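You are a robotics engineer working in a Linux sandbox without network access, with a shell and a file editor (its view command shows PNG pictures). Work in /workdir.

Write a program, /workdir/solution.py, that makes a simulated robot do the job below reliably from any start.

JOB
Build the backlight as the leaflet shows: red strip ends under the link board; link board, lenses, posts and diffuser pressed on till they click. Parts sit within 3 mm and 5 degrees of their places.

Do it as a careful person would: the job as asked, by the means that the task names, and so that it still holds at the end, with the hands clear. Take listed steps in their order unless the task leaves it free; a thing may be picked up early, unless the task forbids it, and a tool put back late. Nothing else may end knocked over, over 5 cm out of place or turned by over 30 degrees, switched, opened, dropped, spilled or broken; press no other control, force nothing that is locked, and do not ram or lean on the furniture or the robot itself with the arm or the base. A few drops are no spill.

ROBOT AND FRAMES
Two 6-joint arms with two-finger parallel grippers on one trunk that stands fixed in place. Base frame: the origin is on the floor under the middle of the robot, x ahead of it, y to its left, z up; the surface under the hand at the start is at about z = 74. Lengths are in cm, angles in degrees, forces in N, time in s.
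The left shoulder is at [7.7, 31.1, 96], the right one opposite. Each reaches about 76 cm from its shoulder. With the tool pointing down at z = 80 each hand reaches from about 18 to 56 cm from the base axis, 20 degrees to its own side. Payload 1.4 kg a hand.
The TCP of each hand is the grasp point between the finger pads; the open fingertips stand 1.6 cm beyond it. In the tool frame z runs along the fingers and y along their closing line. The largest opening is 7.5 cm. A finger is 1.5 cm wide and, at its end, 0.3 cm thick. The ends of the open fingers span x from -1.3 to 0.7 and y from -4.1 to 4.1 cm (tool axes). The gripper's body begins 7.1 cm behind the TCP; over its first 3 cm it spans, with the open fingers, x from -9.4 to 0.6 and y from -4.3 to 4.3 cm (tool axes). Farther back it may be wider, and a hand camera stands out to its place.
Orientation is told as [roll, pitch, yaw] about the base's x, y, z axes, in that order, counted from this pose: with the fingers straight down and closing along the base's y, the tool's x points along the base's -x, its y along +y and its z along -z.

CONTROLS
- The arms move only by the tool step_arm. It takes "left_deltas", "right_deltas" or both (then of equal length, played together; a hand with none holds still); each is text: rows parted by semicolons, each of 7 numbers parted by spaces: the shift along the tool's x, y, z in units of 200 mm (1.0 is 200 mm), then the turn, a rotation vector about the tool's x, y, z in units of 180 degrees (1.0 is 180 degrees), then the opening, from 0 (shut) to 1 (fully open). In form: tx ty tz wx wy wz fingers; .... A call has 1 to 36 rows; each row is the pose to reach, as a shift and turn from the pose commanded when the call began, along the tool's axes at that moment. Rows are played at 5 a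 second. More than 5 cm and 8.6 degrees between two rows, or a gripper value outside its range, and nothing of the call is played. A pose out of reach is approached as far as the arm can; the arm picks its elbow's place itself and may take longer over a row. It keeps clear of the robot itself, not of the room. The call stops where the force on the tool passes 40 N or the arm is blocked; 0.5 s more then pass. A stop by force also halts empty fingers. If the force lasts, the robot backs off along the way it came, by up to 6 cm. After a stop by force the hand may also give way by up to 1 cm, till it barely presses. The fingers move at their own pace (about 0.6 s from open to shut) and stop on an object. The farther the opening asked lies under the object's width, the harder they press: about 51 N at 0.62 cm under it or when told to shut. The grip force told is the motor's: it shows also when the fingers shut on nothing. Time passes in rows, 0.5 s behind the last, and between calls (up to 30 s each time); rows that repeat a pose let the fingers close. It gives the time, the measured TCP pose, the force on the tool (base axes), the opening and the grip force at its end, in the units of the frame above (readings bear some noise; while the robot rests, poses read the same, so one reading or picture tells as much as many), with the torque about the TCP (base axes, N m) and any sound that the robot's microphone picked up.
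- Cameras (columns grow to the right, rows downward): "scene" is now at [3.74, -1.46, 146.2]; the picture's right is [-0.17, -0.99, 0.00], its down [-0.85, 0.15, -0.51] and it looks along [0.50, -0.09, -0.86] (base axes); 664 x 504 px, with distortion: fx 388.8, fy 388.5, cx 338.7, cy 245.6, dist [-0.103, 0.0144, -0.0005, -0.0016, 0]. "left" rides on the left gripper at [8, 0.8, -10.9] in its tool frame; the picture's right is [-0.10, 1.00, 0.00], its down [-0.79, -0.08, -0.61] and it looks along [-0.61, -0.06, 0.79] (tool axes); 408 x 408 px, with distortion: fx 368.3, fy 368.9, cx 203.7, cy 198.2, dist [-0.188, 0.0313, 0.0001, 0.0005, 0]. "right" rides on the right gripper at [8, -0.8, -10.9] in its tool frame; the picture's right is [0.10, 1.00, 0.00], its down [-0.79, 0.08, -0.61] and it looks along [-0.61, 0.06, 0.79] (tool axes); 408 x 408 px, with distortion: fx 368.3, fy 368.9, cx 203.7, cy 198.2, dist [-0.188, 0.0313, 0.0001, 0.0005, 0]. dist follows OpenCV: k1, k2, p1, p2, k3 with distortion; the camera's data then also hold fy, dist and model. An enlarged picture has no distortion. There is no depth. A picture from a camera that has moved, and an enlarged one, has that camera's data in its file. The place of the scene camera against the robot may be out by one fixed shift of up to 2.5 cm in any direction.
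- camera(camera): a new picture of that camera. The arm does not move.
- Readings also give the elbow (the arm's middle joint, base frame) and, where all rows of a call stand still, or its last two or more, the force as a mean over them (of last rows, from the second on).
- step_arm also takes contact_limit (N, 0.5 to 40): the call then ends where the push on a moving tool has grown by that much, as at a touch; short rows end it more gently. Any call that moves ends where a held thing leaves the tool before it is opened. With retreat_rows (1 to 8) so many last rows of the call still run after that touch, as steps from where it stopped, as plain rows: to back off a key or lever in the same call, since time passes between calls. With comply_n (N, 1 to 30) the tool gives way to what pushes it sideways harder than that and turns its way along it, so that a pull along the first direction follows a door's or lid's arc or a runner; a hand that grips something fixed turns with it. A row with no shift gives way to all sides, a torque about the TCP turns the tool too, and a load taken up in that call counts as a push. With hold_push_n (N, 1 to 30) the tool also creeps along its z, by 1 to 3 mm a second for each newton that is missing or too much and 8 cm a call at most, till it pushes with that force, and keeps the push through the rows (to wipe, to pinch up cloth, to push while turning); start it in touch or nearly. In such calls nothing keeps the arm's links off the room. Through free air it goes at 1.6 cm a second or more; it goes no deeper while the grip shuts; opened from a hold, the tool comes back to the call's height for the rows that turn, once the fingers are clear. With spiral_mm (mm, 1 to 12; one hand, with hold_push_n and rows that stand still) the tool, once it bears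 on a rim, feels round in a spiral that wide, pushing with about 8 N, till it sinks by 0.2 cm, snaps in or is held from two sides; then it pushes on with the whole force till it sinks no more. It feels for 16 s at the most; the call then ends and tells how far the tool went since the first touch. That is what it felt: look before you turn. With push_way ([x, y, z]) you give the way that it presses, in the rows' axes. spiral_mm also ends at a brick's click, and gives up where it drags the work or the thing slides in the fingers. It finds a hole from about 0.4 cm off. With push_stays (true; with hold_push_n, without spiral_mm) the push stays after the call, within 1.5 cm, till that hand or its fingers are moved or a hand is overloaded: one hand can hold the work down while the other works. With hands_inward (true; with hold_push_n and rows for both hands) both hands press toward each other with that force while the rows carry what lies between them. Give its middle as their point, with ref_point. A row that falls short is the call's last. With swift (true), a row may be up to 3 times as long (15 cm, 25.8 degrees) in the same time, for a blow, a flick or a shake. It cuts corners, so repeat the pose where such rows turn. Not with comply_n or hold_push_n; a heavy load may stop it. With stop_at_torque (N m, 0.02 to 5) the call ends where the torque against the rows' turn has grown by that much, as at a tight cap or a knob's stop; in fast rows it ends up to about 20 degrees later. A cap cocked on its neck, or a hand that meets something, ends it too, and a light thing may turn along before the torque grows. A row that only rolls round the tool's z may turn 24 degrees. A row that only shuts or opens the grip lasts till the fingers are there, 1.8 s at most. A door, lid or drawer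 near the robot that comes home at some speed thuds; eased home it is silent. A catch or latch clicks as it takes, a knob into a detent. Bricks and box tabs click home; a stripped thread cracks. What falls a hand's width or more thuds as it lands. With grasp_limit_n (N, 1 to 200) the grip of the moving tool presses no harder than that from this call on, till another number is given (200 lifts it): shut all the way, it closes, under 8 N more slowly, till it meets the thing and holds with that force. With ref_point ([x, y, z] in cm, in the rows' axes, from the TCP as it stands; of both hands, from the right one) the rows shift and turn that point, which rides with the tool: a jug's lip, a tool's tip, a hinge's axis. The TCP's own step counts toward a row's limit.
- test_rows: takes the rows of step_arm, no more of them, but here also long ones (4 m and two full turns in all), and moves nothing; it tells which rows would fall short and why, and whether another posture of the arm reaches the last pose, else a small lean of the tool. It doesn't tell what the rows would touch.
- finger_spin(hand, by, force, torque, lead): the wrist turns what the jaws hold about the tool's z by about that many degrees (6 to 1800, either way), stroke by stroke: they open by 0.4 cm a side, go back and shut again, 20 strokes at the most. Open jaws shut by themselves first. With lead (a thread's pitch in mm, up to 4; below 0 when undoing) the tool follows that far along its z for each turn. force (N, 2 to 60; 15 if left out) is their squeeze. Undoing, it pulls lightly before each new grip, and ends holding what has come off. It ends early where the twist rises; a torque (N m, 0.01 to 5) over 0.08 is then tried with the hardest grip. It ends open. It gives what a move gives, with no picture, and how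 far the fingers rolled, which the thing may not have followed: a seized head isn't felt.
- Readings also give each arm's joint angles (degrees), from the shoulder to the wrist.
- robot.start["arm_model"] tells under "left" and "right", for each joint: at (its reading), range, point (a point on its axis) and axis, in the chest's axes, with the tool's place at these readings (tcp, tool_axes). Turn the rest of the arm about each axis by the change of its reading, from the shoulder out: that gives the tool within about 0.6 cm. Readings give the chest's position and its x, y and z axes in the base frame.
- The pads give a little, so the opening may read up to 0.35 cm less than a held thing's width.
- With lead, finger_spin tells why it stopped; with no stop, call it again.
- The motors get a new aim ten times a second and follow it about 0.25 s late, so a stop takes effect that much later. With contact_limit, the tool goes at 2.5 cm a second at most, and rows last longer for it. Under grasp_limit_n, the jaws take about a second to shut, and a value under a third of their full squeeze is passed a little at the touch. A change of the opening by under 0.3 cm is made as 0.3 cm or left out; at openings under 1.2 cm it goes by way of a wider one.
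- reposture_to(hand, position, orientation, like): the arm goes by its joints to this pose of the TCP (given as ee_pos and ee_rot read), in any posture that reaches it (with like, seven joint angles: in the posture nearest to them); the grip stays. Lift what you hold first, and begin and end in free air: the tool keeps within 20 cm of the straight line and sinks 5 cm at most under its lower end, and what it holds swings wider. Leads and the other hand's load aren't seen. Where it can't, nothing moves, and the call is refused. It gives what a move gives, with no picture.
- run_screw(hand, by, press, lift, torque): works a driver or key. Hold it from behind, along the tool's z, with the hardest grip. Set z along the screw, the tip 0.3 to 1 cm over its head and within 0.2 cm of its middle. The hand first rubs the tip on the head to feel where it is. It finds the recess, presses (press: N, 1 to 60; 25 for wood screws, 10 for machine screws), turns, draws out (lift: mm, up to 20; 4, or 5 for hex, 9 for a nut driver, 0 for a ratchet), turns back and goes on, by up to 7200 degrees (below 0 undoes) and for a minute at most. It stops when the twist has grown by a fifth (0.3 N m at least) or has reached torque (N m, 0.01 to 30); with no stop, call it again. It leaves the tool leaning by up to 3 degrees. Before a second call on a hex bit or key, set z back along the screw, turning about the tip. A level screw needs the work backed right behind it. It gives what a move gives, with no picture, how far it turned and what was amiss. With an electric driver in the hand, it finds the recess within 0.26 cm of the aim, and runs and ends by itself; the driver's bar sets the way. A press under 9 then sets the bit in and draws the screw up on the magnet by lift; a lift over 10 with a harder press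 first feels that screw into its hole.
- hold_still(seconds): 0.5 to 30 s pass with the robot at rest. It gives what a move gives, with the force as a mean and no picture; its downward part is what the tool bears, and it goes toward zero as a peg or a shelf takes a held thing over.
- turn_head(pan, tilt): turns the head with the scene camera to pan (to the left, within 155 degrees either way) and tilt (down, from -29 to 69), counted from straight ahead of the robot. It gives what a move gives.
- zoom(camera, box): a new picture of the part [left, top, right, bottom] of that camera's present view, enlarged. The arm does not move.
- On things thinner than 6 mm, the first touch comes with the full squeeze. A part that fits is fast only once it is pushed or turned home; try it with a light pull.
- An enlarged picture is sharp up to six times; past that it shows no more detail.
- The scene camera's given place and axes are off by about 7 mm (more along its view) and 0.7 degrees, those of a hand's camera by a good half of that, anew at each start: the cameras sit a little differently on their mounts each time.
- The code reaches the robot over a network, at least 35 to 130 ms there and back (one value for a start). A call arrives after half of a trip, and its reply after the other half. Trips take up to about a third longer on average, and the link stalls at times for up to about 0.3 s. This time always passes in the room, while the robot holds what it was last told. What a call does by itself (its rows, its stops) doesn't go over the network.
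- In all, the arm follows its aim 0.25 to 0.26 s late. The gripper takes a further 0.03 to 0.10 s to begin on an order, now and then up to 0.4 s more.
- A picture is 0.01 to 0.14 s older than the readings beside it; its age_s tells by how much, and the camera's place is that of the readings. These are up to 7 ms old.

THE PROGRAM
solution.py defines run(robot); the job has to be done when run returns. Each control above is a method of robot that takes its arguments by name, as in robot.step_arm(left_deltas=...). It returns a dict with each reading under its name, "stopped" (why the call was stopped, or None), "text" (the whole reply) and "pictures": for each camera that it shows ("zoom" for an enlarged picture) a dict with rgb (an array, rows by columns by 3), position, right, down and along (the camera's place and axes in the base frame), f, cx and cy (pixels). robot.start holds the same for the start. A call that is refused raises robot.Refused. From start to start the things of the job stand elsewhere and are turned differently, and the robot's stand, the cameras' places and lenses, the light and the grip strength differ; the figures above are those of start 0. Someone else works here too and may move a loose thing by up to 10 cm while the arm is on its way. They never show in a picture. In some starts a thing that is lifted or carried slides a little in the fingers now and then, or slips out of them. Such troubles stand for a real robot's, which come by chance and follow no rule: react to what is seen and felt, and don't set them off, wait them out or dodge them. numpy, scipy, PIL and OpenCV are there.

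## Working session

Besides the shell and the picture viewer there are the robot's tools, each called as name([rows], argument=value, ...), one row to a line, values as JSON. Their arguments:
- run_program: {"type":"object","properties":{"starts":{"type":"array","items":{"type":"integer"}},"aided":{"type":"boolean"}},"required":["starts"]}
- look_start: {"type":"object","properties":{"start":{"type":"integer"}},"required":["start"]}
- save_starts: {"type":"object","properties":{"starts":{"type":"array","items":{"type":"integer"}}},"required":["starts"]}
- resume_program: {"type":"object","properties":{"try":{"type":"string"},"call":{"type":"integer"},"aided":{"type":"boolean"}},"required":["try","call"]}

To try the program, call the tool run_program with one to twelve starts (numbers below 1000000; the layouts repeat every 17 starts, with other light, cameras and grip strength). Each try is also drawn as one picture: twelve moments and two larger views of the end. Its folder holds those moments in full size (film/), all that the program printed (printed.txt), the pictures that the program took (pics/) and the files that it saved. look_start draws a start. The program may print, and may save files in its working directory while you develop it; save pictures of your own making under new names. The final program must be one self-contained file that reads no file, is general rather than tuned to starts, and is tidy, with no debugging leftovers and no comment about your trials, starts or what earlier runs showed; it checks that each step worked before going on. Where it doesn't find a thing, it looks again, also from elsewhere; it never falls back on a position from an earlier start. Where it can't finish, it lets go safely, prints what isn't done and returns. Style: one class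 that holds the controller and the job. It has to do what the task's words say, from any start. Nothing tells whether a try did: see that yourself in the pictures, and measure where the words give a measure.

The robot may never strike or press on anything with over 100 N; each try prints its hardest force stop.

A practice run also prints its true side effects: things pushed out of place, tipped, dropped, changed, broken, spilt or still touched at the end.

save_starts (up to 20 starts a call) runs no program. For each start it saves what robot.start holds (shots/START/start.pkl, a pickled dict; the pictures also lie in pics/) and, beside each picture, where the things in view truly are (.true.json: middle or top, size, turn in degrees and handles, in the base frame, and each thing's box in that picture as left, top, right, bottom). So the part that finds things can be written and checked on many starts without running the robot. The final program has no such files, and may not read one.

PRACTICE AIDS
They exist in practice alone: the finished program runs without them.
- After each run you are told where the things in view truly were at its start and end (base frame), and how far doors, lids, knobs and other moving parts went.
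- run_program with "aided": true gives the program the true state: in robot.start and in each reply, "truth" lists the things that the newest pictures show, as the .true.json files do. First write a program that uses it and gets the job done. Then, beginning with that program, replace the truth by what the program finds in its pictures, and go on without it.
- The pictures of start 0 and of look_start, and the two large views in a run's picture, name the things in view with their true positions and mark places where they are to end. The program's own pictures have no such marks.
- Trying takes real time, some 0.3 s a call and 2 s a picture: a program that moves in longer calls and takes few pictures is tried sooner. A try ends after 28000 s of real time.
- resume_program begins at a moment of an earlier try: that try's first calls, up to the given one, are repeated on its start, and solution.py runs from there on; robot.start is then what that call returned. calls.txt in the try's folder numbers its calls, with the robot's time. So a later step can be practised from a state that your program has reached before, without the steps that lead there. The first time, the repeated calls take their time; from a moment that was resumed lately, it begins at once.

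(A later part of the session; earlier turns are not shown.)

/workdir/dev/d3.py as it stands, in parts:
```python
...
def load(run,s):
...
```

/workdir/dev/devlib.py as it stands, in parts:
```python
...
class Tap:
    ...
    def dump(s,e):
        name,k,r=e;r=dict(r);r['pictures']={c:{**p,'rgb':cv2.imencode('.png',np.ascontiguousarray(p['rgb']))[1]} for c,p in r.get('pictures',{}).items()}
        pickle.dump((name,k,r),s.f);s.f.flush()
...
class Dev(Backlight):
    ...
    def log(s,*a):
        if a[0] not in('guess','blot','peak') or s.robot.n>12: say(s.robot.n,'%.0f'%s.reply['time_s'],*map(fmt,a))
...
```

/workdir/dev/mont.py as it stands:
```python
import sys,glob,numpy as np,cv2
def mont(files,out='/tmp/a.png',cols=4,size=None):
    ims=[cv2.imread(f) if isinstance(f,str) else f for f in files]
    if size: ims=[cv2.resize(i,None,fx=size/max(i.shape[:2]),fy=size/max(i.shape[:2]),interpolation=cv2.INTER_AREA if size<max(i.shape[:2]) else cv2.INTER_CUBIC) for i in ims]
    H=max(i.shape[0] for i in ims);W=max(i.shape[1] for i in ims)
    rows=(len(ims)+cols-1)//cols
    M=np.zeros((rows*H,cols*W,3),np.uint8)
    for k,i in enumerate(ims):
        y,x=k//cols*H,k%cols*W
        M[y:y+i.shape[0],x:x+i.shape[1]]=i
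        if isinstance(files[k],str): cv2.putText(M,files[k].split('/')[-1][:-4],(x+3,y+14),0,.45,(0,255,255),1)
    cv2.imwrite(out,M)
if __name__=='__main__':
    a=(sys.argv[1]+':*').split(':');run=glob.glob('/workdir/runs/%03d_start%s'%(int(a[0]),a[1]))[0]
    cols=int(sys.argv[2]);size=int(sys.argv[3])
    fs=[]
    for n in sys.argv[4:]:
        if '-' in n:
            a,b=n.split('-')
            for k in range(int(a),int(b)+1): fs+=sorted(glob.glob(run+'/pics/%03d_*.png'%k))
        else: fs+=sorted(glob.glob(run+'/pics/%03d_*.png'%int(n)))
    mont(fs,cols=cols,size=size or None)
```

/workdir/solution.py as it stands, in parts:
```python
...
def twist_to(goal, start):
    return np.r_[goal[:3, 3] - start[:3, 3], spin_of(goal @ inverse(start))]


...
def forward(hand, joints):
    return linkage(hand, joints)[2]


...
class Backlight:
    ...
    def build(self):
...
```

run_program(starts=[0,2,4,5,6,7,11,14], aided=true)

```text
start 0: the program ran to its end; ended at 80 s after 50 calls; force stops 0; side effects: none; picture: runs/012_start0/film.png
truly, at the start (base frame, cm): backlight pan middle [42.7, -17.6, 75.6], turned -15.0 degrees; light strip middle [32.3, 11.0, 75.6], turned -90.0 degrees; light strip middle [37.7, 11.0, 75.6], turned -90.0 degrees; link board middle [70.8, 15.1, 74.5], turned 36.0 degrees; frosted lens middle [57.1, 23.9, 75.0], turned 65.0 degrees; frosted lens middle [37.7, 31.3, 74.5], turned -84.0 degrees; frosted lens middle [44.7, 30.5, 74.5], turned -111.0 degrees; frosted lens middle [33.2, -3.1, 74.5], turned 101.0 degrees; frosted lens middle [50.4, 14.7, 75.1], turned -47.0 degrees; frosted lens middle [65.1, 3.8, 74.5], turned -104.0 degrees; frosted lens middle [43.8, 14.0, 74.5], turned 173.0 degrees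; frosted lens middle [61.7, -8.0, 74.5], turned 40.0 degrees; support post middle [36.4, 27.5, 74.6], turned -21.0 degrees; support post middle [50.2, 27.4, 74.6], turned -57.0 degrees; support post middle [43.4, 8.8, 74.6], turned 104.0 degrees; framed diffuser middle [43.4, -49.9, 75.0], turned -121.0 degrees
truly, at the end (base frame, cm): backlight pan middle [42.7, -17.6, 75.6], turned -15.0 degrees; light strip middle [43.8, -13.5, 75.4], turned -15.0 degrees; light strip middle [37.7, 11.0, 75.6], turned -90.0 degrees; link board middle [70.8, 15.1, 74.5], turned 36.0 degrees; frosted lens middle [37.7, 31.3, 74.5], turned -84.0 degrees; frosted lens middle [44.7, 30.5, 74.5], turned -111.0 degrees; frosted lens middle [33.2, -3.1, 74.5], turned 101.0 degrees; frosted lens middle [65.1, 3.8, 74.5], turned -104.0 degrees; frosted lens middle [61.7, -8.0, 74.5], turned 40.0 degrees; support post middle [50.2, 27.4, 74.6], turned -57.0 degrees; framed diffuser middle [43.4, -49.9, 75.0], turned -121.0 degrees; strip rest middle [35.0, 11.0, 74.6], turned -90.0 degrees; parts board middle [52.5, 11.0, 74.3], turned -90.0 degrees; leaflet middle [78.3, -20.6, 87.3], turned -87.0 degrees
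 self.fill(seat)
    ~~~~~~~~~^^^^^^
  File "solution.py", line 1935, in fill
    s.log('==== SEAT',s.seats.index(seat),seat.kind);Backlight.fill(s,seat)
                      ~~~~~~~~~~~~~^^^^^^
ValueError: The truth value of an array with more than one element is ambiguous. Use a.any() or a.all()

filled 1 t 79.5

start 2: the program ran to its end; ended at 123 s after 89 calls; force stops 0; side effects: none; picture: runs/012_start2/film.png
truly, at the start (base frame, cm): backlight pan middle [42.7, -14.2, 75.6], turned -95.0 degrees; light strip middle [25.1, -6.6, 74.4], turned 103.0 degrees; light strip middle [29.1, 30.5, 75.6], turned -81.0 degrees; link board middle [70.6, 16.6, 74.5], turned 96.0 degrees; frosted lens middle [54.6, 12.8, 75.1], turned -127.0 degrees; frosted lens middle [21.1, 15.7, 74.5], turned -80.0 degrees; frosted lens middle [53.6, 3.3, 74.5], turned 176.0 degrees; frosted lens middle [60.4, 17.8, 74.5], turned 51.0 degrees; frosted lens middle [37.5, 15.8, 74.5], turned 113.0 degrees; frosted lens middle [49.9, 3.7, 74.5], turned -6.0 degrees; frosted lens middle [67.1, 24.4, 74.5], turned -153.0 degrees; frosted lens middle [65.5, 36.7, 74.5], turned 152.0 degrees; support post middle [31.9, 6.1, 74.6], turned -52.0 degrees; support post middle [35.7, 40.9, 74.6], turned 113.0 degrees; support post middle [52.6, 39.4, 74.6], turned -73.0 degrees; framed diffuser middle [45.6, -53.3, 75.0], turned 152.0 degrees
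truly, at the end (base frame, cm): backlight pan middle [42.7, -14.2, 75.6], turned -95.0 degrees; light strip middle [46.9, -14.6, 75.4], turned -95.0 degrees; light strip middle [29.1, 30.5, 75.6], turned -81.0 degrees; link board middle [70.6, 16.6, 74.5], turned 96.0 degrees; frosted lens middle [54.6, 12.8, 75.1], turned -127.0 degrees; frosted lens middle [21.1, 15.7, 74.5], turned -80.0 degrees; frosted lens middle [53.6, 3.3, 74.5], turned 176.0 degrees; frosted lens middle [60.4, 17.8, 74.5], turned 51.0 degrees; frosted lens middle [37.5, 15.8, 74.5], turned 113.0 degrees; frosted lens middle [49.9, 3.7, 74.5], turned -6.0 degrees; frosted lens middle [67.1, 24.4, 74.5], turned -153.0 degrees; frosted lens middle [65.5, 36.7, 74.5], turned 152.0 degrees; support post middle [31.9, 6.1, 74.6], turned -52.0 degrees; support post middle [35.7, 40.9, 74.6], turned 113.0 degrees; support post middle [52.6, 39.4, 74.6], turned -73.0 degrees; framed diffuser middle [45.6, -53.3, 75.0], turned 152.0 degrees
 self.fill(seat)
    ~~~~~~~~~^^^^^^
  File "solution.py", line 1935, in fill
    s.log('==== SEAT',s.seats.index(seat),seat.kind);Backlight.fill(s,seat)
                      ~~~~~~~~~~~~~^^^^^^
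ValueError: The truth value of an array with more than one element is ambiguous. Use a.any() or a.all()

filled 1 t 122.6

start 4: the program ran to its end; ended at 83 s after 51 calls; force stops 0; side effects: none; picture: runs/012_start4/film.png
truly, at the start (base frame, cm): backlight pan middle [41.1, -9.6, 75.6], turned 92.0 degrees; light strip middle [34.6, 35.7, 75.6], turned -87.0 degrees; light strip middle [42.4, 25.2, 74.4], turned 95.0 degrees; link board middle [60.2, 2.5, 74.5], turned 88.0 degrees; frosted lens middle [55.7, 41.3, 74.5], turned 27.0 degrees; frosted lens middle [47.3, 45.3, 74.5], turned -82.0 degrees; frosted lens middle [54.6, 7.8, 74.5], turned 43.0 degrees; frosted lens middle [39.9, 8.7, 74.5], turned -152.0 degrees; frosted lens middle [64.6, 9.1, 74.5], turned -121.0 degrees; frosted lens middle [47.0, 17.5, 75.1], turned 179.0 degrees; frosted lens middle [30.5, 12.5, 74.5], turned 120.0 degrees; frosted lens middle [45.6, 9.8, 74.5], turned 164.0 degrees; support post middle [29.5, 7.5, 74.6], turned 137.0 degrees; framed diffuser middle [50.6, -38.0, 75.0], turned -8.0 degrees; strip rest middle [34.3, 27.4, 74.6], turned -90.0 degrees; parts board middle [52.5, 26.0, 74.3], turned -90.0 degrees
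truly, at the end (base frame, cm): backlight pan middle [41.1, -9.6, 75.6], turned 92.0 degrees; light strip middle [36.8, -9.7, 75.4], turned 92.0 degrees; light strip middle [42.4, 25.2, 74.4], turned 95.0 degrees; link board middle [60.2, 2.5, 74.5], turned 88.0 degrees; frosted lens middle [55.7, 41.3, 74.5], turned 27.0 degrees; frosted lens middle [47.3, 45.3, 74.5], turned -82.0 degrees; frosted lens middle [64.6, 9.1, 74.5], turned -121.0 degrees; support post middle [54.6, 31.1, 75.2], turned 6.0 degrees; support post middle [29.5, 7.5, 74.6], turned 137.0 degrees; support post middle [69.4, 33.3, 74.6], turned -94.0 degrees; framed diffuser middle [50.6, -38.0, 75.0], turned -8.0 degrees; strip rest middle [34.3, 27.4, 74.6], turned -90.0 degrees; parts board middle [52.5, 26.0, 74.3], turned -90.0 degrees; leaflet middle [81.7, -2.8, 87.3], turned -94.0 degrees
 self.fill(seat)
    ~~~~~~~~~^^^^^^
  File "solution.py", line 1935, in fill
    s.log('==== SEAT',s.seats.index(seat),seat.kind);Backlight.fill(s,seat)
                      ~~~~~~~~~~~~~^^^^^^
ValueError: The truth value of an array with more than one element is ambiguous. Use a.any() or a.all()

filled 1 t 82.7

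start 5: the program ran to its end; ended at 96 s after 62 calls; force stops 0; side effects: none; picture: runs/012_start5/film.png
truly, at the start (base frame, cm): backlight pan middle [38.2, -7.8, 75.6], turned -91.0 degrees; light strip middle [19.6, 19.0, 75.6], turned -89.0 degrees; light strip middle [25.0, 19.1, 75.6], turned -89.0 degrees; link board middle [51.0, 17.7, 75.0], turned 80.0 degrees; frosted lens middle [53.0, 23.6, 74.5], turned -76.0 degrees; frosted lens middle [25.5, 1.6, 74.5], turned -151.0 degrees; frosted lens middle [54.7, -5.1, 74.5], turned -29.0 degrees; frosted lens middle [24.3, -9.3, 74.5], turned 10.0 degrees; frosted lens middle [49.8, 1.3, 74.5], turned 169.0 degrees; frosted lens middle [32.0, 25.7, 74.5], turned -161.0 degrees; frosted lens middle [32.0, 12.8, 74.5], turned 8.0 degrees; support post middle [30.0, 34.8, 74.6], turned 22.0 degrees; support post middle [36.1, 6.5, 74.6], turned -88.0 degrees; support post middle [46.3, 39.3, 74.6], turned 77.0 degrees; framed diffuser middle [37.6, -40.7, 75.0], turned -177.0 degrees; strip rest middle [22.3, 19.1, 74.6], turned -89.0 degrees
truly, at the end (base frame, cm): backlight pan middle [38.2, -7.8, 75.6], turned -91.0 degrees; light strip middle [19.6, 19.0, 75.6], turned -89.0 degrees; light strip middle [42.4, -7.8, 75.4], turned -91.0 degrees; frosted lens middle [53.0, 23.6, 74.5], turned -76.0 degrees; frosted lens middle [25.5, 1.6, 74.5], turned -151.0 degrees; frosted lens middle [24.3, -9.3, 74.5], turned 10.0 degrees; frosted lens middle [49.8, 1.3, 74.5], turned 169.0 degrees; frosted lens middle [58.8, 33.2, 74.5], turned 128.0 degrees; support post middle [30.0, 34.8, 74.6], turned 22.0 degrees; support post middle [46.3, 39.3, 74.6], turned 77.0 degrees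; framed diffuser middle [37.6, -40.7, 75.0], turned -177.0 degrees; parts board middle [42.5, 21.0, 74.3], turned -90.0 degrees; leaflet middle [71.2, -6.5, 87.3], turned -98.0 degrees; strip rest middle [22.3, 19.1, 74.6], turned -89.0 degrees
 self.fill(seat)
    ~~~~~~~~~^^^^^^
  File "solution.py", line 1935, in fill
    s.log('==== SEAT',s.seats.index(seat),seat.kind);Backlight.fill(s,seat)
                      ~~~~~~~~~~~~~^^^^^^
ValueError: The truth value of an array with more than one element is ambiguous. Use a.any() or a.all()

filled 1 t 95.5

start 6: the program ran to its end; ended at 157 s after 99 calls; force stops 0; side effects: none; picture: runs/012_start6/film.png
truly, at the start (base frame, cm): backlight pan middle [30.5, -11.7, 75.6], turned 83.0 degrees; light strip middle [21.4, 28.3, 75.6], turned -79.0 degrees; light strip middle [27.4, 17.9, 75.6], turned -93.0 degrees; link board middle [47.1, -5.9, 74.5], turned -21.0 degrees; frosted lens middle [46.3, 6.4, 74.5], turned 166.0 degrees; frosted lens middle [34.0, 34.5, 74.5], turned -87.0 degrees; frosted lens middle [44.2, 37.4, 74.5], turned 128.0 degrees; frosted lens middle [55.5, 35.5, 74.5], turned -146.0 degrees; frosted lens middle [49.8, 31.9, 75.1], turned 12.0 degrees; frosted lens middle [37.7, 40.9, 74.5], turned -165.0 degrees; frosted lens middle [33.5, 27.8, 74.5], turned 80.0 degrees; support post middle [32.9, 12.8, 74.6], turned 82.0 degrees; support post middle [43.7, 26.8, 75.2], turned -156.0 degrees; support post middle [40.0, 30.9, 75.2], turned -106.0 degrees; framed diffuser middle [48.8, -46.9, 75.0], turned 61.0 degrees; strip rest middle [24.7, 18.1, 74.6], turned -93.0 degrees
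truly, at the end (base frame, cm): backlight pan middle [25.8, -18.4, 75.6], turned 84.0 degrees; light strip middle [21.4, 28.3, 75.6], turned -79.0 degrees; light strip middle [21.6, -17.9, 75.4], turned 84.0 degrees; link board middle [47.1, -5.9, 74.5], turned -21.0 degrees; frosted lens middle [46.3, 6.4, 74.5], turned 166.0 degrees; frosted lens middle [34.0, 34.5, 74.5], turned -87.0 degrees; frosted lens middle [44.2, 37.4, 74.5], turned 128.0 degrees; frosted lens middle [55.5, 35.5, 74.5], turned -146.0 degrees; frosted lens middle [49.8, 31.9, 75.1], turned 12.0 degrees; frosted lens middle [37.7, 40.9, 74.5], turned -165.0 degrees; frosted lens middle [60.3, 28.1, 74.5], turned -130.0 degrees; frosted lens middle [33.5, 27.8, 74.5], turned 80.0 degrees; support post middle [32.9, 12.8, 74.6], turned 82.0 degrees; support post middle [43.7, 26.8, 75.2], turned -156.0 degrees; support post middle [40.0, 30.9, 75.2], turned -106.0 degrees; framed diffuser middle [48.8, -46.9, 75.0], turned 61.0 degrees
 self.fill(seat)
    ~~~~~~~~~^^^^^^
  File "solution.py", line 1935, in fill
    s.log('==== SEAT',s.seats.index(seat),seat.kind);Backlight.fill(s,seat)
                      ~~~~~~~~~~~~~^^^^^^
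ValueError: The truth value of an array with more than one element is ambiguous. Use a.any() or a.all()

filled 1 t 157.3

start 7: the program ran to its end; ended at 89 s after 58 calls; force stops 0; side effects: none; picture: runs/012_start7/film.png
truly, at the start (base frame, cm): backlight pan middle [46.8, -10.6, 75.6], turned -80.0 degrees; light strip middle [25.3, 31.0, 74.9], turned 99.0 degrees; light strip middle [32.0, 24.3, 75.6], turned -97.0 degrees; link board middle [45.7, 26.9, 75.1], turned 23.0 degrees; frosted lens middle [58.4, 7.1, 74.5], turned 75.0 degrees; frosted lens middle [46.2, 17.9, 75.1], turned 36.0 degrees; frosted lens middle [55.8, 44.2, 74.5], turned 122.0 degrees; frosted lens middle [28.8, -9.2, 74.5], turned 160.0 degrees; frosted lens middle [46.3, 36.5, 74.5], turned 113.0 degrees; frosted lens middle [40.4, 38.3, 74.5], turned -176.0 degrees; frosted lens middle [71.1, 19.4, 74.5], turned -155.0 degrees; frosted lens middle [32.8, 5.2, 74.5], turned 167.0 degrees; support post middle [38.0, 18.9, 75.2], turned -94.0 degrees; support post middle [25.9, 0.1, 74.6], turned 11.0 degrees; support post middle [62.2, 32.7, 74.6], turned -83.0 degrees; framed diffuser middle [47.4, -45.3, 75.0], turned 85.0 degrees
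truly, at the end (base frame, cm): backlight pan middle [46.8, -10.6, 75.6], turned -80.0 degrees; light strip middle [25.3, 31.0, 74.9], turned 99.0 degrees; light strip middle [50.9, -9.8, 75.4], turned -80.0 degrees; link board middle [45.7, 26.9, 75.1], turned 23.0 degrees; frosted lens middle [58.4, 7.1, 74.5], turned 75.0 degrees; frosted lens middle [46.2, 17.9, 75.1], turned 36.0 degrees; frosted lens middle [55.8, 44.2, 74.5], turned 122.0 degrees; frosted lens middle [28.8, -9.2, 74.5], turned 160.0 degrees; frosted lens middle [46.3, 36.5, 74.5], turned 113.0 degrees; frosted lens middle [40.4, 38.3, 74.5], turned -176.0 degrees; frosted lens middle [71.1, 19.4, 74.5], turned -155.0 degrees; frosted lens middle [32.8, 5.2, 74.5], turned 167.0 degrees; support post middle [38.0, 18.9, 75.2], turned -94.0 degrees; support post middle [25.9, 0.1, 74.6], turned 11.0 degrees; support post middle [62.2, 32.7, 74.6], turned -83.0 degrees; framed diffuser middle [47.4, -45.3, 75.0], turned 85.0 degrees
 self.fill(seat)
    ~~~~~~~~~^^^^^^
  File "solution.py", line 1935, in fill
    s.log('==== SEAT',s.seats.index(seat),seat.kind);Backlight.fill(s,seat)
                      ~~~~~~~~~~~~~^^^^^^
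ValueError: The truth value of an array with more than one element is ambiguous. Use a.any() or a.all()

filled 1 t 89.2

start 11: the program ran to its end; ended at 91 s after 59 calls; force stops 0; side effects: none; picture: runs/012_start11/film.png
truly, at the start (base frame, cm): backlight pan middle [40.4, -13.5, 75.6], turned -86.0 degrees; light strip middle [21.3, 9.4, 75.4], turned 78.0 degrees; light strip middle [28.2, 21.4, 75.6], turned -89.0 degrees; link board middle [21.9, -21.3, 74.5], turned 48.0 degrees; frosted lens middle [52.8, 5.8, 74.5], turned 149.0 degrees; frosted lens middle [34.9, 4.1, 74.5], turned 86.0 degrees; frosted lens middle [33.5, 15.7, 74.5], turned 70.0 degrees; frosted lens middle [49.8, 17.3, 75.1], turned -35.0 degrees; frosted lens middle [42.4, 40.2, 74.5], turned 48.0 degrees; frosted lens middle [53.2, -4.5, 74.5], turned 39.0 degrees; frosted lens middle [41.2, 25.0, 75.1], turned -135.0 degrees; frosted lens middle [32.3, 41.1, 74.5], turned -100.0 degrees; support post middle [61.7, 37.8, 74.6], turned 10.0 degrees; support post middle [36.5, 20.2, 75.2], turned 138.0 degrees; support post middle [54.3, 13.7, 74.6], turned -142.0 degrees; framed diffuser middle [43.9, -44.9, 75.0], turned -90.0 degrees
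truly, at the end (base frame, cm): backlight pan middle [40.4, -13.5, 75.6], turned -86.0 degrees; light strip middle [21.3, 9.4, 75.4], turned 78.0 degrees; light strip middle [44.5, -13.2, 75.4], turned -86.0 degrees; link board middle [21.9, -21.3, 74.5], turned 48.0 degrees; frosted lens middle [34.9, 4.1, 74.5], turned 86.0 degrees; frosted lens middle [33.5, 15.7, 74.5], turned 70.0 degrees; frosted lens middle [42.4, 40.2, 74.5], turned 48.0 degrees; frosted lens middle [53.2, -4.5, 74.5], turned 39.0 degrees; frosted lens middle [41.2, 25.0, 75.1], turned -135.0 degrees; frosted lens middle [32.3, 41.1, 74.5], turned -100.0 degrees; support post middle [61.7, 37.8, 74.6], turned 10.0 degrees; framed diffuser middle [43.9, -44.9, 75.0], turned -90.0 degrees; leaflet middle [70.2, -7.8, 87.3], turned -96.0 degrees; parts board middle [42.5, 21.0, 74.3], turned -90.0 degrees; strip rest middle [25.5, 21.4, 74.6], turned -89.0 degrees
 self.fill(seat)
    ~~~~~~~~~^^^^^^
  File "solution.py", line 1935, in fill
    s.log('==== SEAT',s.seats.index(seat),seat.kind);Backlight.fill(s,seat)
                      ~~~~~~~~~~~~~^^^^^^
ValueError: The truth value of an array with more than one element is ambiguous. Use a.any() or a.all()

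filled 1 t 91.2

start 14: the program ran to its end; ended at 91 s after 63 calls; force stops 0; side effects: none; picture: runs/012_start14/film.png
truly, at the start (base frame, cm): backlight pan middle [42.2, -15.2, 75.6], turned 21.0 degrees; light strip middle [30.2, 27.8, 75.1], turned -55.0 degrees; light strip middle [43.7, 47.7, 74.4], turned 152.0 degrees; link board middle [47.3, 10.7, 74.9], turned 38.0 degrees; frosted lens middle [53.7, 33.9, 75.1], turned 165.0 degrees; frosted lens middle [54.5, 1.5, 74.5], turned 43.0 degrees; frosted lens middle [26.9, 2.1, 74.5], turned -39.0 degrees; frosted lens middle [57.9, 30.7, 74.5], turned 67.0 degrees; frosted lens middle [47.2, 32.6, 75.1], turned 44.0 degrees; frosted lens middle [71.9, 23.2, 74.5], turned 36.0 degrees; frosted lens middle [53.8, 17.9, 75.1], turned 63.0 degrees; frosted lens middle [48.5, 25.4, 75.1], turned 27.0 degrees; support post middle [34.1, 11.9, 74.6], turned -76.0 degrees; support post middle [55.6, 11.3, 74.6], turned 8.0 degrees; support post middle [40.7, 33.4, 75.2], turned -84.0 degrees; framed diffuser middle [46.8, -44.9, 75.0], turned -148.0 degrees
truly, at the end (base frame, cm): backlight pan middle [42.2, -15.2, 75.6], turned 21.0 degrees; light strip middle [30.2, 27.8, 75.1], turned -55.0 degrees; light strip middle [40.7, -11.3, 75.4], turned 21.0 degrees; link board middle [47.3, 10.7, 74.9], turned 38.0 degrees; frosted lens middle [53.7, 33.9, 75.1], turned 165.0 degrees; frosted lens middle [54.5, 1.5, 74.5], turned 43.0 degrees; frosted lens middle [26.9, 2.1, 74.5], turned -39.0 degrees; frosted lens middle [57.9, 30.7, 74.5], turned 67.0 degrees; frosted lens middle [47.2, 32.6, 75.1], turned 44.0 degrees; frosted lens middle [71.9, 23.2, 74.5], turned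 36.0 degrees; frosted lens middle [53.8, 17.9, 75.1], turned 63.0 degrees; frosted lens middle [48.5, 25.4, 75.1], turned 27.0 degrees; support post middle [55.6, 11.3, 74.6], turned 8.0 degrees; support post middle [40.7, 33.4, 75.2], turned -84.0 degrees; framed diffuser middle [46.8, -44.9, 75.0], turned -148.0 degrees; leaflet middle [75.7, -13.3, 87.3], turned -89.0 degrees
 self.fill(seat)
    ~~~~~~~~~^^^^^^
  File "solution.py", line 1935, in fill
    s.log('==== SEAT',s.seats.index(seat),seat.kind);Backlight.fill(s,seat)
                      ~~~~~~~~~~~~~^^^^^^
ValueError: The truth value of an array with more than one element is ambiguous. Use a.any() or a.all()

filled 1 t 91.1
```

```bash
cd /workdir/dev && sed -i "s/s.seats.index(seat),seat.kind/sum(x.thing is not None for x in s.seats),seat.kind/" devlib.py && grep -v -E "guess|blot|peak" ../runs/012_start6/dev.txt | head -90 | cut -c1-170
```

```text
9 8 SURVEY moved True {}
11 23    obs False pan 11 [31.35 -10.75 74.00] 0.30 364 s7
13 28    obs False pan 11 [31.35 -10.75 74.00] 0.40 282 s7
15 31    obs False pan 11 [31.35 -10.75 74.00] 0.52 241 s8
18 40    obs False pan 11 [31.35 -10.75 74.00] 0.43 205 s10
20 44    obs False pan 11 [31.35 -10.75 74.00] 0.25 240 s7
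22 48    obs False pan 11 [31.35 -10.75 74.00] 0.42 183 s10
29 52    obs False pan 11 [31.35 -10.75 74.00] 0.06 557 s0
29 52    obs False strip 19 [22.39 29.56 75.17] 0.71 217 s0
29 52 SURVEY moved True {}
31 61    obs False arm 1 [29.16 -7.98 92.34] 0.49 57 s0
49 89    obs False strip 76 [22.69 28.64 75.17] 0.70 221 s0
49 89 SURVEY moved False {}
49 89 ==== SEAT 0 strip
49 89 pick strip left [28.67 17.97 75.26] 0.75 12.77 1.80 [0.02 -0.00 1.23] 0.71 False
56 102 at grasp [-0.04 0.06 -0.00 0.11 -0.03 0.14]
56 102   target err [-0.00 0.07 0.06] tilt 1/0
57 103 width 1.70 [0.06 -0.04 0.00 -0.02 0.11 -0.14]
59 105 hold ((0.97 127 0) (0.97 127 0)) [0.04 0.01 -0.04 0.49 0.14 -0.01]
59 105   true err [-0.11 0.02 0.05] tilt 0/0
59 105 holding inf (4.27 9.19 0 [33.59 0.00 74.00])
61 110 hold ((0.97 126 0) (0.98 126 0)) [0.00 0.01 -0.00 0.27 0.07 -0.02]
61 110   true err [-0.12 0.12 0.15] tilt 1/1
65 116 put [-0.11 0.14 0.14 0.26 0.14 -0.17]
68 119 pick strip right [33.53 0.05 74.02] 5.09 5.75 1.80 [7.52 -0.00 1.57] 0.36 True
77 134 at grasp [0.04 0.02 -0.07 -0.10 -0.22 0.06]
78 135   target err [0.02 -0.03 -0.04] tilt 0/0
79 137 width 1.70 [-0.03 0.06 0.06 0.09 -0.22 -0.10]
81 139 hold ((1.00 80 1) (1.00 80 1)) [0.03 0.01 0.07 0.06 -0.24 -0.35]
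81 139   true err [0.06 -0.04 0.02] tilt 1/0
81 139 holding 0.65 None
83 142 hold ((0.98 80 0) (0.98 80 0)) [0.01 0.00 -0.00 0.03 -0.05 -0.01]
83 142   true err [0.04 0.10 0.14] tilt 1/2
83 142 seat ((pan 0.95 109 3))
85 144 hold ((0.96 80 0) (0.96 80 0)) [-0.00 -0.00 -0.00 0.01 0.08 -0.01]
85 144   true err [-0.04 0.05 0.14] tilt 0/0
85 144 seat ((pan 0.92 98 3))
87 146 hold ((0.98 80 0) (0.99 80 0)) [0.00 0.00 -0.01 0.05 -0.03 0.00]
87 146   true err [-0.01 -0.05 0.09] tilt 0/0
87 146 seat ((pan 0.87 84 1))
87 146 miss [-0.06 0.02 -0.01 0.10 -0.00 -0.09]
89 147 hold ((0.98 80 0) (0.98 80 0)) [0.00 0.00 -0.00 0.04 0.02 -0.00]
89 147   true err [-0.03 -0.02 0.08] tilt 0/0
89 147 seat ((pan 0.86 80 1))
89 147 miss [0.03 -0.04 -0.00 0.12 -0.02 -0.26]
91 148 hold ((0.99 80 0) (0.99 80 0)) [-0.00 -0.00 0.00 -0.02 0.02 0.00]
91 148   true err [0.05 -0.04 0.12] tilt 1/1
91 148 seat ((pan 0.88 82 1))
91 148 miss [0.08 0.08 0.07 0.53 -0.10 -0.11]
93 149 hold ((0.99 80 0) (0.98 80 0)) [-0.00 0.00 0.00 0.04 0.00 0.01]
93 149   true err [0.01 -0.07 0.14] tilt 0/0
93 149 seat ((pan 0.87 82 2))
93 149 miss [0.03 0.01 0.13 0.37 0.23 0.18]
94 151 down [-0.02 0.04 0.07 -0.37 -0.44 -0.13]
95 152 pushed [-0.06 0.07 0.04 -0.27 -0.28 -0.10]
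99 157 check True 0.08 [0.03 0.02 0.05 0.02 -0.07 -0.21]
Traceback (most recent call last):
  File "solution.py", line 1938, in run
    try: d.build()
         ~~~~~~~^^
  File "solution.py", line 1863, in build
    self.fill(seat)
    ~~~~~~~~~^^^^^^
  File "solution.py", line 1935, in fill
    s.log('==== SEAT',s.seats.index(seat),seat.kind);Backlight.fill(s,seat)
                      ~~~~~~~~~~~~~^^^^^^
ValueError: The truth value of an array with more than one element is ambiguous. Use a.any() or a.all()
```

```bash
cd /workdir/runs && grep -v -E "guess|blot|peak|true|hold \(\(|seat \(" 012_start2/dev.txt | head -50 | cut -c1-150; for s in 0 4 5 7 11 14; do echo == $s; grep -E "SURVEY|NOTE|pick|width|check|obs False" 012_start$s/dev.txt | cut -c1-130; done
```

```text
8 5 SURVEY moved True {}
28 49    obs False lens 43 [54.13 3.03 74.00] 0.72 50 s0
28 49    obs False lens 50 [50.45 3.44 74.00] 0.76 49 s0
28 49    obs False lens 66 [37.98 15.59 74.00] 0.79 49 s0
28 49 SURVEY moved False {}
28 49 ==== SEAT 0 strip
28 49 pick strip right [25.50 -6.82 74.05] 4.78 6.01 1.80 [-3.11 -0.00 1.61] 5.95 True
36 62 at grasp [-0.06 -0.06 -0.22 -0.23 0.08 -0.21]
37 64   target err [0.05 0.14 0.04] tilt 0/0
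38 66 width 1.66 [-0.02 -0.03 0.15 0.00 -0.12 0.23]
40 67 holding 1.22 None
46 77 miss [-0.17 0.07 0.01 -0.48 -0.12 0.17]
48 78 miss [0.07 0.08 0.28 -0.69 -0.93 -0.24]
50 80 miss [0.04 0.04 0.31 0.14 -0.36 -0.06]
52 81 miss [0.04 0.03 0.33 -0.04 -0.27 -0.10]
54 83 miss [0.14 -0.00 0.08 0.17 -0.56 0.10]
56 84 miss [-0.10 -0.13 -0.05 -0.23 -0.08 -0.01]
58 87 down [0.23 0.08 0.53 0.12 -0.36 0.05]
59 89 pushed [0.17 0.13 0.44 0.27 -0.25 -0.05]
63 94 check True 0.75 [-0.01 0.09 0.43 -0.49 1.38 -0.66]
63 94 NOTE the strip is not down on its place
65 98 pick strip right [47.29 -14.75 75.49] -19.22 -18.14 1.80 [-0.02 0.00 1.23] 1.45 False
72 104 at grasp [0.11 0.03 0.01 -0.11 -0.37 0.02]
72 104   target err [-0.02 0.04 0.06] tilt 2/2
73 106 width 1.70 [-0.04 -0.11 -0.01 0.38 0.07 -0.03]
75 108 holding 1.08 None
81 113 miss [0.07 -0.13 -0.00 0.02 -0.13 -0.06]
83 114 miss [-0.03 0.02 0.09 0.52 0.29 0.13]
84 116 down [-0.02 -0.08 0.13 -0.54 -0.49 -0.10]
85 117 pushed [-0.06 -0.03 0.03 -0.42 -0.36 -0.06]
89 123 check True 0.17 [0.05 0.03 0.13 0.55 -0.07 0.11]
Traceback (most recent call last):
  File "solution.py", line 1938, in run
    try: d.build()
         ~~~~~~~^^
  File "solution.py", line 1863, in build
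    self.fill(seat)
    ~~~~~~~~~^^^^^^
  File "solution.py", line 1935, in fill
    s.log('==== SEAT',s.seats.index(seat),seat.kind);Backlight.fill(s,seat)
                      ~~~~~~~~~~~~~^^^^^^
ValueError: The truth value of an array with more than one element is ambiguous. Use a.any() or a.all()

== 0
8 5 SURVEY moved True {}
28 49 SURVEY moved False {}
28 49 pick strip left [33.54 11.04 75.23] 2.73 4.72 1.80 [-4.71 0.00 1.36] 17.98 False
36 61 width 1.68 [-0.04 0.01 -0.07 0.03 -0.02 -0.12]
50 80 check True 0.08 [-0.02 0.04 0.04 0.21 -0.14 -0.06]
== 4
9 7 SURVEY moved True {}
29 51    obs False lens 67 [29.61 12.48 74.00] 0.78 47 s0
29 51 SURVEY moved False {}
29 51 pick strip left [33.78 35.87 75.06] 1.77 2.75 1.80 [1.56 0.00 1.29] 9.65 False
31 57    obs False strip 19 [33.78 35.87 75.06] 0.83 145 s34
37 63 width 1.71 [0.01 0.12 -0.05 -0.26 -0.16 0.18]
51 83 check True 0.18 [0.05 0.04 0.12 0.61 0.22 0.09]
== 5
9 8 SURVEY moved True {}
29 54    obs False lens 71 [25.87 1.57 74.00] 0.78 45 s0
29 54    obs False post 83 [37.73 6.54 74.65] 0.79 99 s0
29 54 SURVEY moved False {}
29 54 pick strip left [25.29 19.11 75.24] 1.02 2.50 1.80 [-1.56 0.00 1.29] 5.93 False
37 67 width 1.71 [-0.01 -0.02 -0.06 -0.03 -0.14 -0.42]
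62 96 check True 0.12 [-0.06 -0.04 0.03 0.68 -0.23 0.02]
== 7
9 8 SURVEY moved True {}
29 51    obs False lens 60 [33.00 5.04 74.00] 0.72 48 s0
29 51    obs False lens 67 [29.11 -9.40 73.99] 0.75 47 s0
29 51 SURVEY moved False {}
29 51 pick strip right [32.18 24.27 75.22] 3.77 6.53 1.80 [4.71 0.00 1.36] 18.24 False
38 67 width 1.66 [0.45 0.19 0.23 -0.35 0.69 0.01]
58 89 check True 0.13 [0.03 0.02 0.10 -0.66 -0.10 -0.03]
== 11
9 6 SURVEY moved True {}
29 51    obs False board 26 [21.91 -21.61 74.00] 0.77 171 s0
29 51 SURVEY moved False {}
29 51 pick strip left [28.33 21.12 75.23] 2.38 4.66 1.80 [-3.21 0.00 1.36] 17.87 False
37 66 width 1.66 [0.02 0.16 0.04 -0.23 -0.12 0.16]
59 91 check True 0.07 [-0.04 -0.01 0.05 -0.02 0.04 -0.07]
== 14
8 5 SURVEY moved True {}
28 49    obs False lens 57 [26.79 2.09 74.00] 0.75 45 s0
28 49 SURVEY moved False {}
28 49 pick strip left [43.74 47.71 74.01] 1.72 5.22 1.80 [-0.02 0.00 1.61] 0.07 True
38 63 width 1.67 [-0.16 0.13 0.07 -0.34 -0.32 -0.06]
63 91 check True 0.11 [-0.01 -0.01 0.03 0.46 0.32 0.04]
```

```bash
cd /workdir/dev && cat > rp.py <<'E'
"""replay of a recorded run with the code it was run with (or with the present src: cur=True)"""
import os,sys,glob,pickle
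os.environ['OFFLINE']='1';os.environ['OPENBLAS_NUM_THREADS']='1'
import numpy as np,cv2
from mont import mont
class End(Exception): pass
class Player:
    Refused=KeyError
    def __init__(s,path,upto=10**9): s.f=open(path+'/log.pk','rb');s.n=0;s.truth=[];s.upto=upto;s.start=s.next()[2];s.off=0
    def next(s):
        try: name,k,r=pickle.load(s.f)
        except EOFError: raise End()
        for p in r['pictures'].values(): p['rgb']=cv2.imdecode(p['rgb'],1)
        return name,k,r
    def __getattr__(s,name):
        def call(**k):
            if s.n>=s.upto: raise End()
            n,kk,r=s.next();s.n+=1
            if n!=name: print('DIVERGED at',s.n,n,name);raise End()
            if r.get('pictures'):
                T=r.get('truth',[]);s.truth=T['things'] if isinstance(T,dict) else T
            return r
        return call
def module(run,s,cur=False):
    path=glob.glob('/workdir/runs/%03d_start%s'%(run,s))[0]
    src=''.join(open(f).read() for f in sorted(glob.glob('/workdir/src/p[0-9]*.py'))+['/workdir/dev/devlib.py']) if cur else open(path+'/solution.py').read()
    import types;M=types.ModuleType('M');f='/tmp/rp_%d.py'%os.getpid();open(f,'w').write(src);exec(compile(src,f,'exec'),M.__dict__);M.path=path;M.say=lambda *a:None
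    return M
def play(M,cls,upto=10**9):
    d=cls(Player(M.path,upto))
    try: d.build()
    except (End,M.TimeUp): pass
    except ValueError as e: print('ValueError',e)
    return d
E
cat > r1.py <<'E'
from rp import *
out=[]
for s in map(int,sys.argv[2].split(',')):
    M=module(int(sys.argv[1]),s)
    class D(M.Dev):
        def reach(d,arm,goal,via=(),pace=1.0,free=True):
            b,a0,tr=arm.joints.copy(),arm.aim.copy(),arm.trail.copy();M.Dev.reach(d,arm,goal,via,pace,free)
            out.append(dict(s=s,n=d.robot.n,hand=arm.hand,b=b,a0=a0,goal=goal,aim=arm.aim.copy(),j=arm.joints.copy(),via=len(via),free=free,tr=tr,held=bool(arm.grasp),who=sys._getframe(1).f_code.co_name,
              err=M.twist_to(M.forward(arm.hand,arm.joints),M.forward(arm.hand,goal))))
    play(M,D)
pickle.dump(out,open('/tmp/reach_%s.pk'%sys.argv[3],'wb'))
E
(python3 r1.py 12 0,2,4,5 a &  python3 r1.py 12 6,7,11,14 b; wait) 2>&1 | grep -v ValueError; python3 - <<'E'
import pickle,numpy as np
np.set_printoptions(precision=2,suppress=True,linewidth=220)
O=pickle.load(open('/tmp/reach_a.pk','rb'))
f=lambda v:' '.join('%5.2f'%x for x in v)
for o in O:
    if o['s']==2 and 54<o['n']<118: print(o['n'],o['who'][:5],o['via'],'want',f(np.clip(o['goal']-o['b'],-9,9)[1:4]),'| lead',f((o['aim']-o['goal'])[1:4]),'| lag',f((o['aim']-o['j'])[1:4]),'| miss',f((o['j']-o['goal'])),'|',f(o['err'][:3]))
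E
```

```text
55 trim 0 want  0.00  0.00 -0.24 | lead -1.06 -0.41 -0.11 | lag -0.83 -0.37  0.19 | miss  0.02 -0.23 -0.04 -0.30 -0.12 -0.04 |  0.17  0.16  0.16
57 trim 0 want  0.00  0.00  0.34 | lead -0.83 -0.37  0.13 | lag -0.78 -0.53  0.44 | miss -0.03 -0.06  0.15 -0.30 -0.17 -0.04 |  0.03  0.05 -0.04
58 glide 0 want  0.92  0.42 -1.29 | lead  0.68  0.45  0.07 | lag  1.35  0.59 -0.30 | miss  0.01 -0.67 -0.14  0.37  0.29 -0.02 |  0.17  0.02  0.60
62 glide 1 want -4.00 -3.41  7.43 | lead -0.99 -0.47  0.13 | lag -1.13 -0.18  0.10 | miss -0.09  0.14 -0.29  0.03  0.05  0.01 |  0.12 -0.02  0.01
66 trave 3 want -6.48  9.00 -7.60 | lead  0.68  0.45  0.07 | lag -0.57  0.14  0.04 | miss  0.06  1.24  0.31  0.03  0.39  0.42 | -0.47 -0.29 -1.00
68 glide 0 want  1.81  1.67 -5.02 | lead  0.68  0.45  0.07 | lag  0.57  0.46 -0.32 | miss  0.01  0.11 -0.01  0.38  0.02  0.24 | -0.19 -0.08 -0.06
70 glide 0 want  0.87  0.85 -2.25 | lead  0.61  0.46 -0.16 | lag  0.85  0.12 -0.15 | miss  0.02 -0.23  0.34 -0.01  0.14 -0.10 | -0.10 -0.08  0.05
72 glide 0 want  0.84  0.07 -1.12 | lead  0.75  0.25 -0.15 | lag  0.74  0.28 -0.44 | miss -0.07  0.01 -0.03  0.28 -0.25 -0.04 | -0.10 -0.03 -0.00
74 glide 1 want -4.53 -3.00  7.57 | lead -0.99 -0.47  0.13 | lag -1.01 -0.59  0.25 | miss  0.06  0.02  0.12 -0.12  0.07 -0.14 | -0.02  0.01 -0.06
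76 glide 0 want  0.21  0.50 -0.88 | lead  0.75  0.25 -0.15 | lag  0.81 -0.11  0.09 | miss -0.10 -0.05  0.36 -0.25  0.03 -0.26 | -0.03 -0.12 -0.10
78 glide 0 want  2.99  1.69 -4.79 | lead  0.79  0.04 -0.00 | lag  0.77  0.36 -0.39 | miss  0.21  0.02 -0.32  0.38 -0.16  0.24 | -0.07  0.21  0.11
80 glide 0 want  1.00  0.74 -1.75 | lead  0.78  0.23 -0.23 | lag  0.72  0.39 -0.37 | miss  0.01  0.06 -0.16  0.13 -0.01 -0.00 |  0.02  0.02  0.02
82 trim 0 want  0.00  0.00 -0.02 | lead  0.72  0.39 -0.34 | lag  0.67  0.16  0.06 | miss -0.03  0.05  0.23 -0.40  0.29  0.20 |  0.04 -0.09 -0.12
84 glide 0 want  0.86  0.31 -1.14 | lead  0.74  0.33 -0.09 | lag  1.32 -0.18  0.05 | miss  0.05 -0.58  0.51 -0.14  0.10 -0.05 | -0.05 -0.02  0.24
88 glide 1 want -4.67 -2.79  7.50 | lead -0.99 -0.47  0.13 | lag -0.89 -0.23  0.36 | miss  0.03 -0.10 -0.24 -0.22  0.07 -0.05 |  0.24  0.11  0.17
```

```bash
cd /workdir/dev && python3 - <<'E'
import pickle,numpy as np
np.set_printoptions(precision=2,suppress=True,linewidth=220)
O=pickle.load(open('/tmp/reach_a.pk','rb'))+pickle.load(open('/tmp/reach_b.pk','rb'))
f=lambda v:' '.join('%5.2f'%x for x in v)
for j in range(6):
    print('J',j+1)
    for sg in (1,-1):
        o_=''
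        for lo,hi in ((.04,.25),(.25,.6),(.6,1.3),(1.3,3),(3,9)):
            S=[o for o in O if o['who']!='travel' and lo<sg*(o['goal']-o['b'])[j]<=hi]
            if len(S)>2:
                lag=np.array([(o['aim']-o['j'])[j] for o in S]);ms=np.array([(o['j']-o['goal'])[j] for o in S])
                o_+=' | n%2d lag %5.2f±%.2f miss %5.2f±%.2f'%(len(S),lag.mean(),lag.std(),ms.mean(),ms.std())
            else: o_+=' | '+' '*34
        print(o_)
S=[o for o in O if o['who']=='trim'];print('trim err',np.array([o['err'] for o in S]).std(0),np.array([o['err'] for o in S]).mean(0),len(S))
S=[o for o in O if o['who']=='glide' and not o['via'] and o['free']];print('glide err',np.array([o['err'] for o in S]).std(0),len(S))
for o in O:
    if o['who']=='trim': print(o['s'],'want',f((o['goal']-o['b'])[3:]),'| daim',f((o['aim']-o['a0'])[3:]),'| got',f(o['j']-o['b']),'| lag',f((o['aim']-o['j'])))
E
```

```text
J 1
 | n20 lag  0.18±0.09 miss -0.01±0.09 | n10 lag  0.19±0.08 miss -0.01±0.10 | n 3 lag  0.25±0.14 miss -0.07±0.14 |                                    |                                   
 | n30 lag -0.12±0.14 miss -0.02±0.12 |                                    |                                    |                                    |                                   
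J 2
 | n 5 lag  0.73±0.33 miss -0.09±0.26 | n 8 lag  0.77±0.31 miss -0.23±0.30 | n26 lag  0.75±0.31 miss -0.09±0.25 | n17 lag  0.82±0.53 miss -0.23±0.59 | n 9 lag  0.74±0.41 miss -0.02±0.40
 |                                    | n 6 lag -1.02±0.12 miss  0.29±0.13 |                                    | n 3 lag -0.74±0.95 miss  0.44±0.39 | n11 lag -1.00±0.15 miss  0.22±0.20
J 3
 | n 6 lag  0.17±0.35 miss  0.14±0.35 | n14 lag  0.29±0.38 miss  0.06±0.32 | n16 lag  0.31±0.32 miss  0.16±0.36 | n17 lag  0.37±0.51 miss  0.02±0.57 | n 4 lag  0.34±0.54 miss  0.12±0.55
 | n 8 lag -0.29±0.30 miss -0.25±0.31 |                                    |                                    | n 5 lag -0.35±0.15 miss -0.18±0.14 | n12 lag -0.27±0.30 miss -0.19±0.31
J 4
 | n 3 lag  0.02±0.29 miss  0.31±0.29 | n 4 lag  0.38±0.25 miss -0.10±0.28 |                                    |                                    | n 9 lag  0.20±0.14 miss  0.07±0.19
 | n 8 lag  0.10±0.66 miss -0.34±0.55 | n13 lag -0.46±0.36 miss  0.17±0.34 | n14 lag -0.27±0.44 miss  0.04±0.44 | n23 lag -0.47±0.32 miss  0.14±0.33 | n21 lag -0.28±0.22 miss -0.02±0.27
J 5
 | n27 lag  0.35±0.13 miss -0.05±0.10 | n14 lag  0.40±0.13 miss -0.10±0.14 | n 5 lag  0.42±0.14 miss -0.02±0.17 |                                    |                                   
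 | n14 lag -0.34±0.12 miss -0.03±0.12 | n10 lag -0.53±0.11 miss  0.13±0.07 | n 5 lag -0.51±0.15 miss  0.18±0.17 |                                    |                                   
J 6
 | n25 lag  0.30±0.13 miss  0.01±0.11 | n11 lag  0.30±0.20 miss  0.04±0.23 | n 3 lag  0.35±0.08 miss  0.04±0.08 |                                    |                                   
 | n27 lag -0.19±0.21 miss -0.10±0.15 | n13 lag -0.44±0.20 miss  0.05±0.15 |                                    |                                    |                                   
trim err [0.09 0.1  0.16 0.24 0.22 0.15] [-0.05  0.02 -0.11  0.06  0.09 -0.02] 20
glide err [0.13 0.11 0.18 0.26 0.27 0.15] 41
2 want  0.29 -0.49 -0.20 | daim  0.96 -1.68 -1.01 | got  0.06  0.03  0.55 -0.09 -0.47 -0.51 | lag  0.16  0.69 -0.00  0.71 -0.56 -0.09
2 want -0.24  0.21 -0.09 | daim -0.35  0.18 -0.50 | got  0.02 -0.23 -0.04 -0.54  0.08 -0.13 | lag  0.13 -0.83 -0.37  0.19  0.56 -0.17
2 want  0.34  0.19  0.02 | daim  0.29  0.14  0.00 | got -0.03 -0.06  0.15  0.04  0.02 -0.02 | lag  0.15 -0.78 -0.53  0.44  0.68 -0.15
2 want -0.02  0.49  0.07 | daim  0.00  1.45  0.61 | got -0.03  0.05  0.23 -0.43  0.78  0.27 | lag -0.14  0.67  0.16  0.06  0.20  0.08
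5 want -0.29  0.08  0.02 | daim -1.27  0.69  0.00 | got  0.00  0.11  0.04 -0.78  0.12  0.04 | lag -0.15  0.62 -0.54  0.29  0.24  0.22
5 want -0.19  0.15  0.30 | daim  0.26  0.61  1.02 | got -0.02 -0.23  1.85 -1.85  0.26  0.49 | lag -0.21  0.38 -1.39  1.75  0.14  0.12
6 want  0.03 -0.13  0.09 | daim  0.00 -0.83 -0.05 | got  0.22  0.01  0.01  0.03 -0.09  0.12 | lag  0.10  0.58  0.27 -0.28 -0.32  0.29
6 want -0.02  0.28  0.25 | daim  0.00  1.03  0.27 | got -0.03  0.31 -0.01  0.05  0.20  0.18 | lag  0.13  0.27  0.29 -0.33  0.50  0.37
6 want -0.28  0.12  0.11 | daim -0.14  0.09  0.08 | got -0.16  0.03  0.05 -0.40  0.14  0.23 | lag  0.29  0.24  0.24 -0.07  0.45  0.21
7 want -0.31  0.23  0.15 | daim -0.36  1.21  1.02 | got -0.10  0.20 -0.11 -0.09  0.11  0.28 | lag -0.27  0.90 -0.12 -0.35  0.40  0.27
7 want -0.21  0.00 -0.17 | daim -0.12  0.00 -0.87 | got  0.02  0.11  0.06 -0.31  0.22 -0.03 | lag -0.28  0.79 -0.18 -0.16  0.18 -0.57
11 want  0.07 -0.28  0.15 | daim  1.66 -0.90 -0.02 | got  0.09 -0.37  1.19  0.03 -0.08  0.19 | lag  0.15 -0.84  0.60  0.37 -0.46  0.07
11 want -0.84  0.02 -0.01 | daim -1.79  0.00  0.00 | got  0.13 -0.13  0.32 -1.18 -0.06  0.05 | lag  0.02 -0.71  0.28 -0.23 -0.39  0.02
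11 want  0.10  0.59  0.01 | daim  0.66  1.15  0.00 | got -0.02  0.02 -0.11  0.41  0.41 -0.00 | lag  0.04 -0.73  0.39  0.02  0.35  0.02
11 want -0.24  0.24  0.01 | daim -0.63  0.16  0.00 | got -0.03 -0.18  0.71 -0.71  0.06 -0.09 | lag  0.07 -0.55 -0.32  0.10  0.45  0.11
14 want -0.21  0.12  0.05 | daim -0.22  0.03  0.06 | got  0.01  0.84 -0.83  0.09  0.03  0.00 | lag  0.11  0.01  0.81 -0.57  0.37  0.42
14 want -0.32  0.05  0.01 | daim -0.25  0.08  0.00 | got -0.01  0.05 -0.06  0.01 -0.00 -0.01 | lag  0.11 -1.26  1.02 -0.60  0.30  0.32
14 want -0.31  0.07  0.02 | daim  0.02  0.02  0.00 | got  0.00 -0.00 -0.02  0.02  0.00  0.00 | lag  0.11 -1.26  1.04 -0.60  0.31  0.32
14 want -0.31  0.08  0.02 | daim  0.02  0.01  0.00 | got  0.00  0.00  0.00  0.00  0.00  0.00 | lag  0.11 -1.26  1.04 -0.58  0.33  0.32
14 want -0.31  0.09  0.02 | daim  0.00  0.01  0.00 | got  0.00 -0.00 -0.02  0.02  0.00  0.00 | lag  0.11 -1.26  1.06 -0.60  0.33  0.32
```

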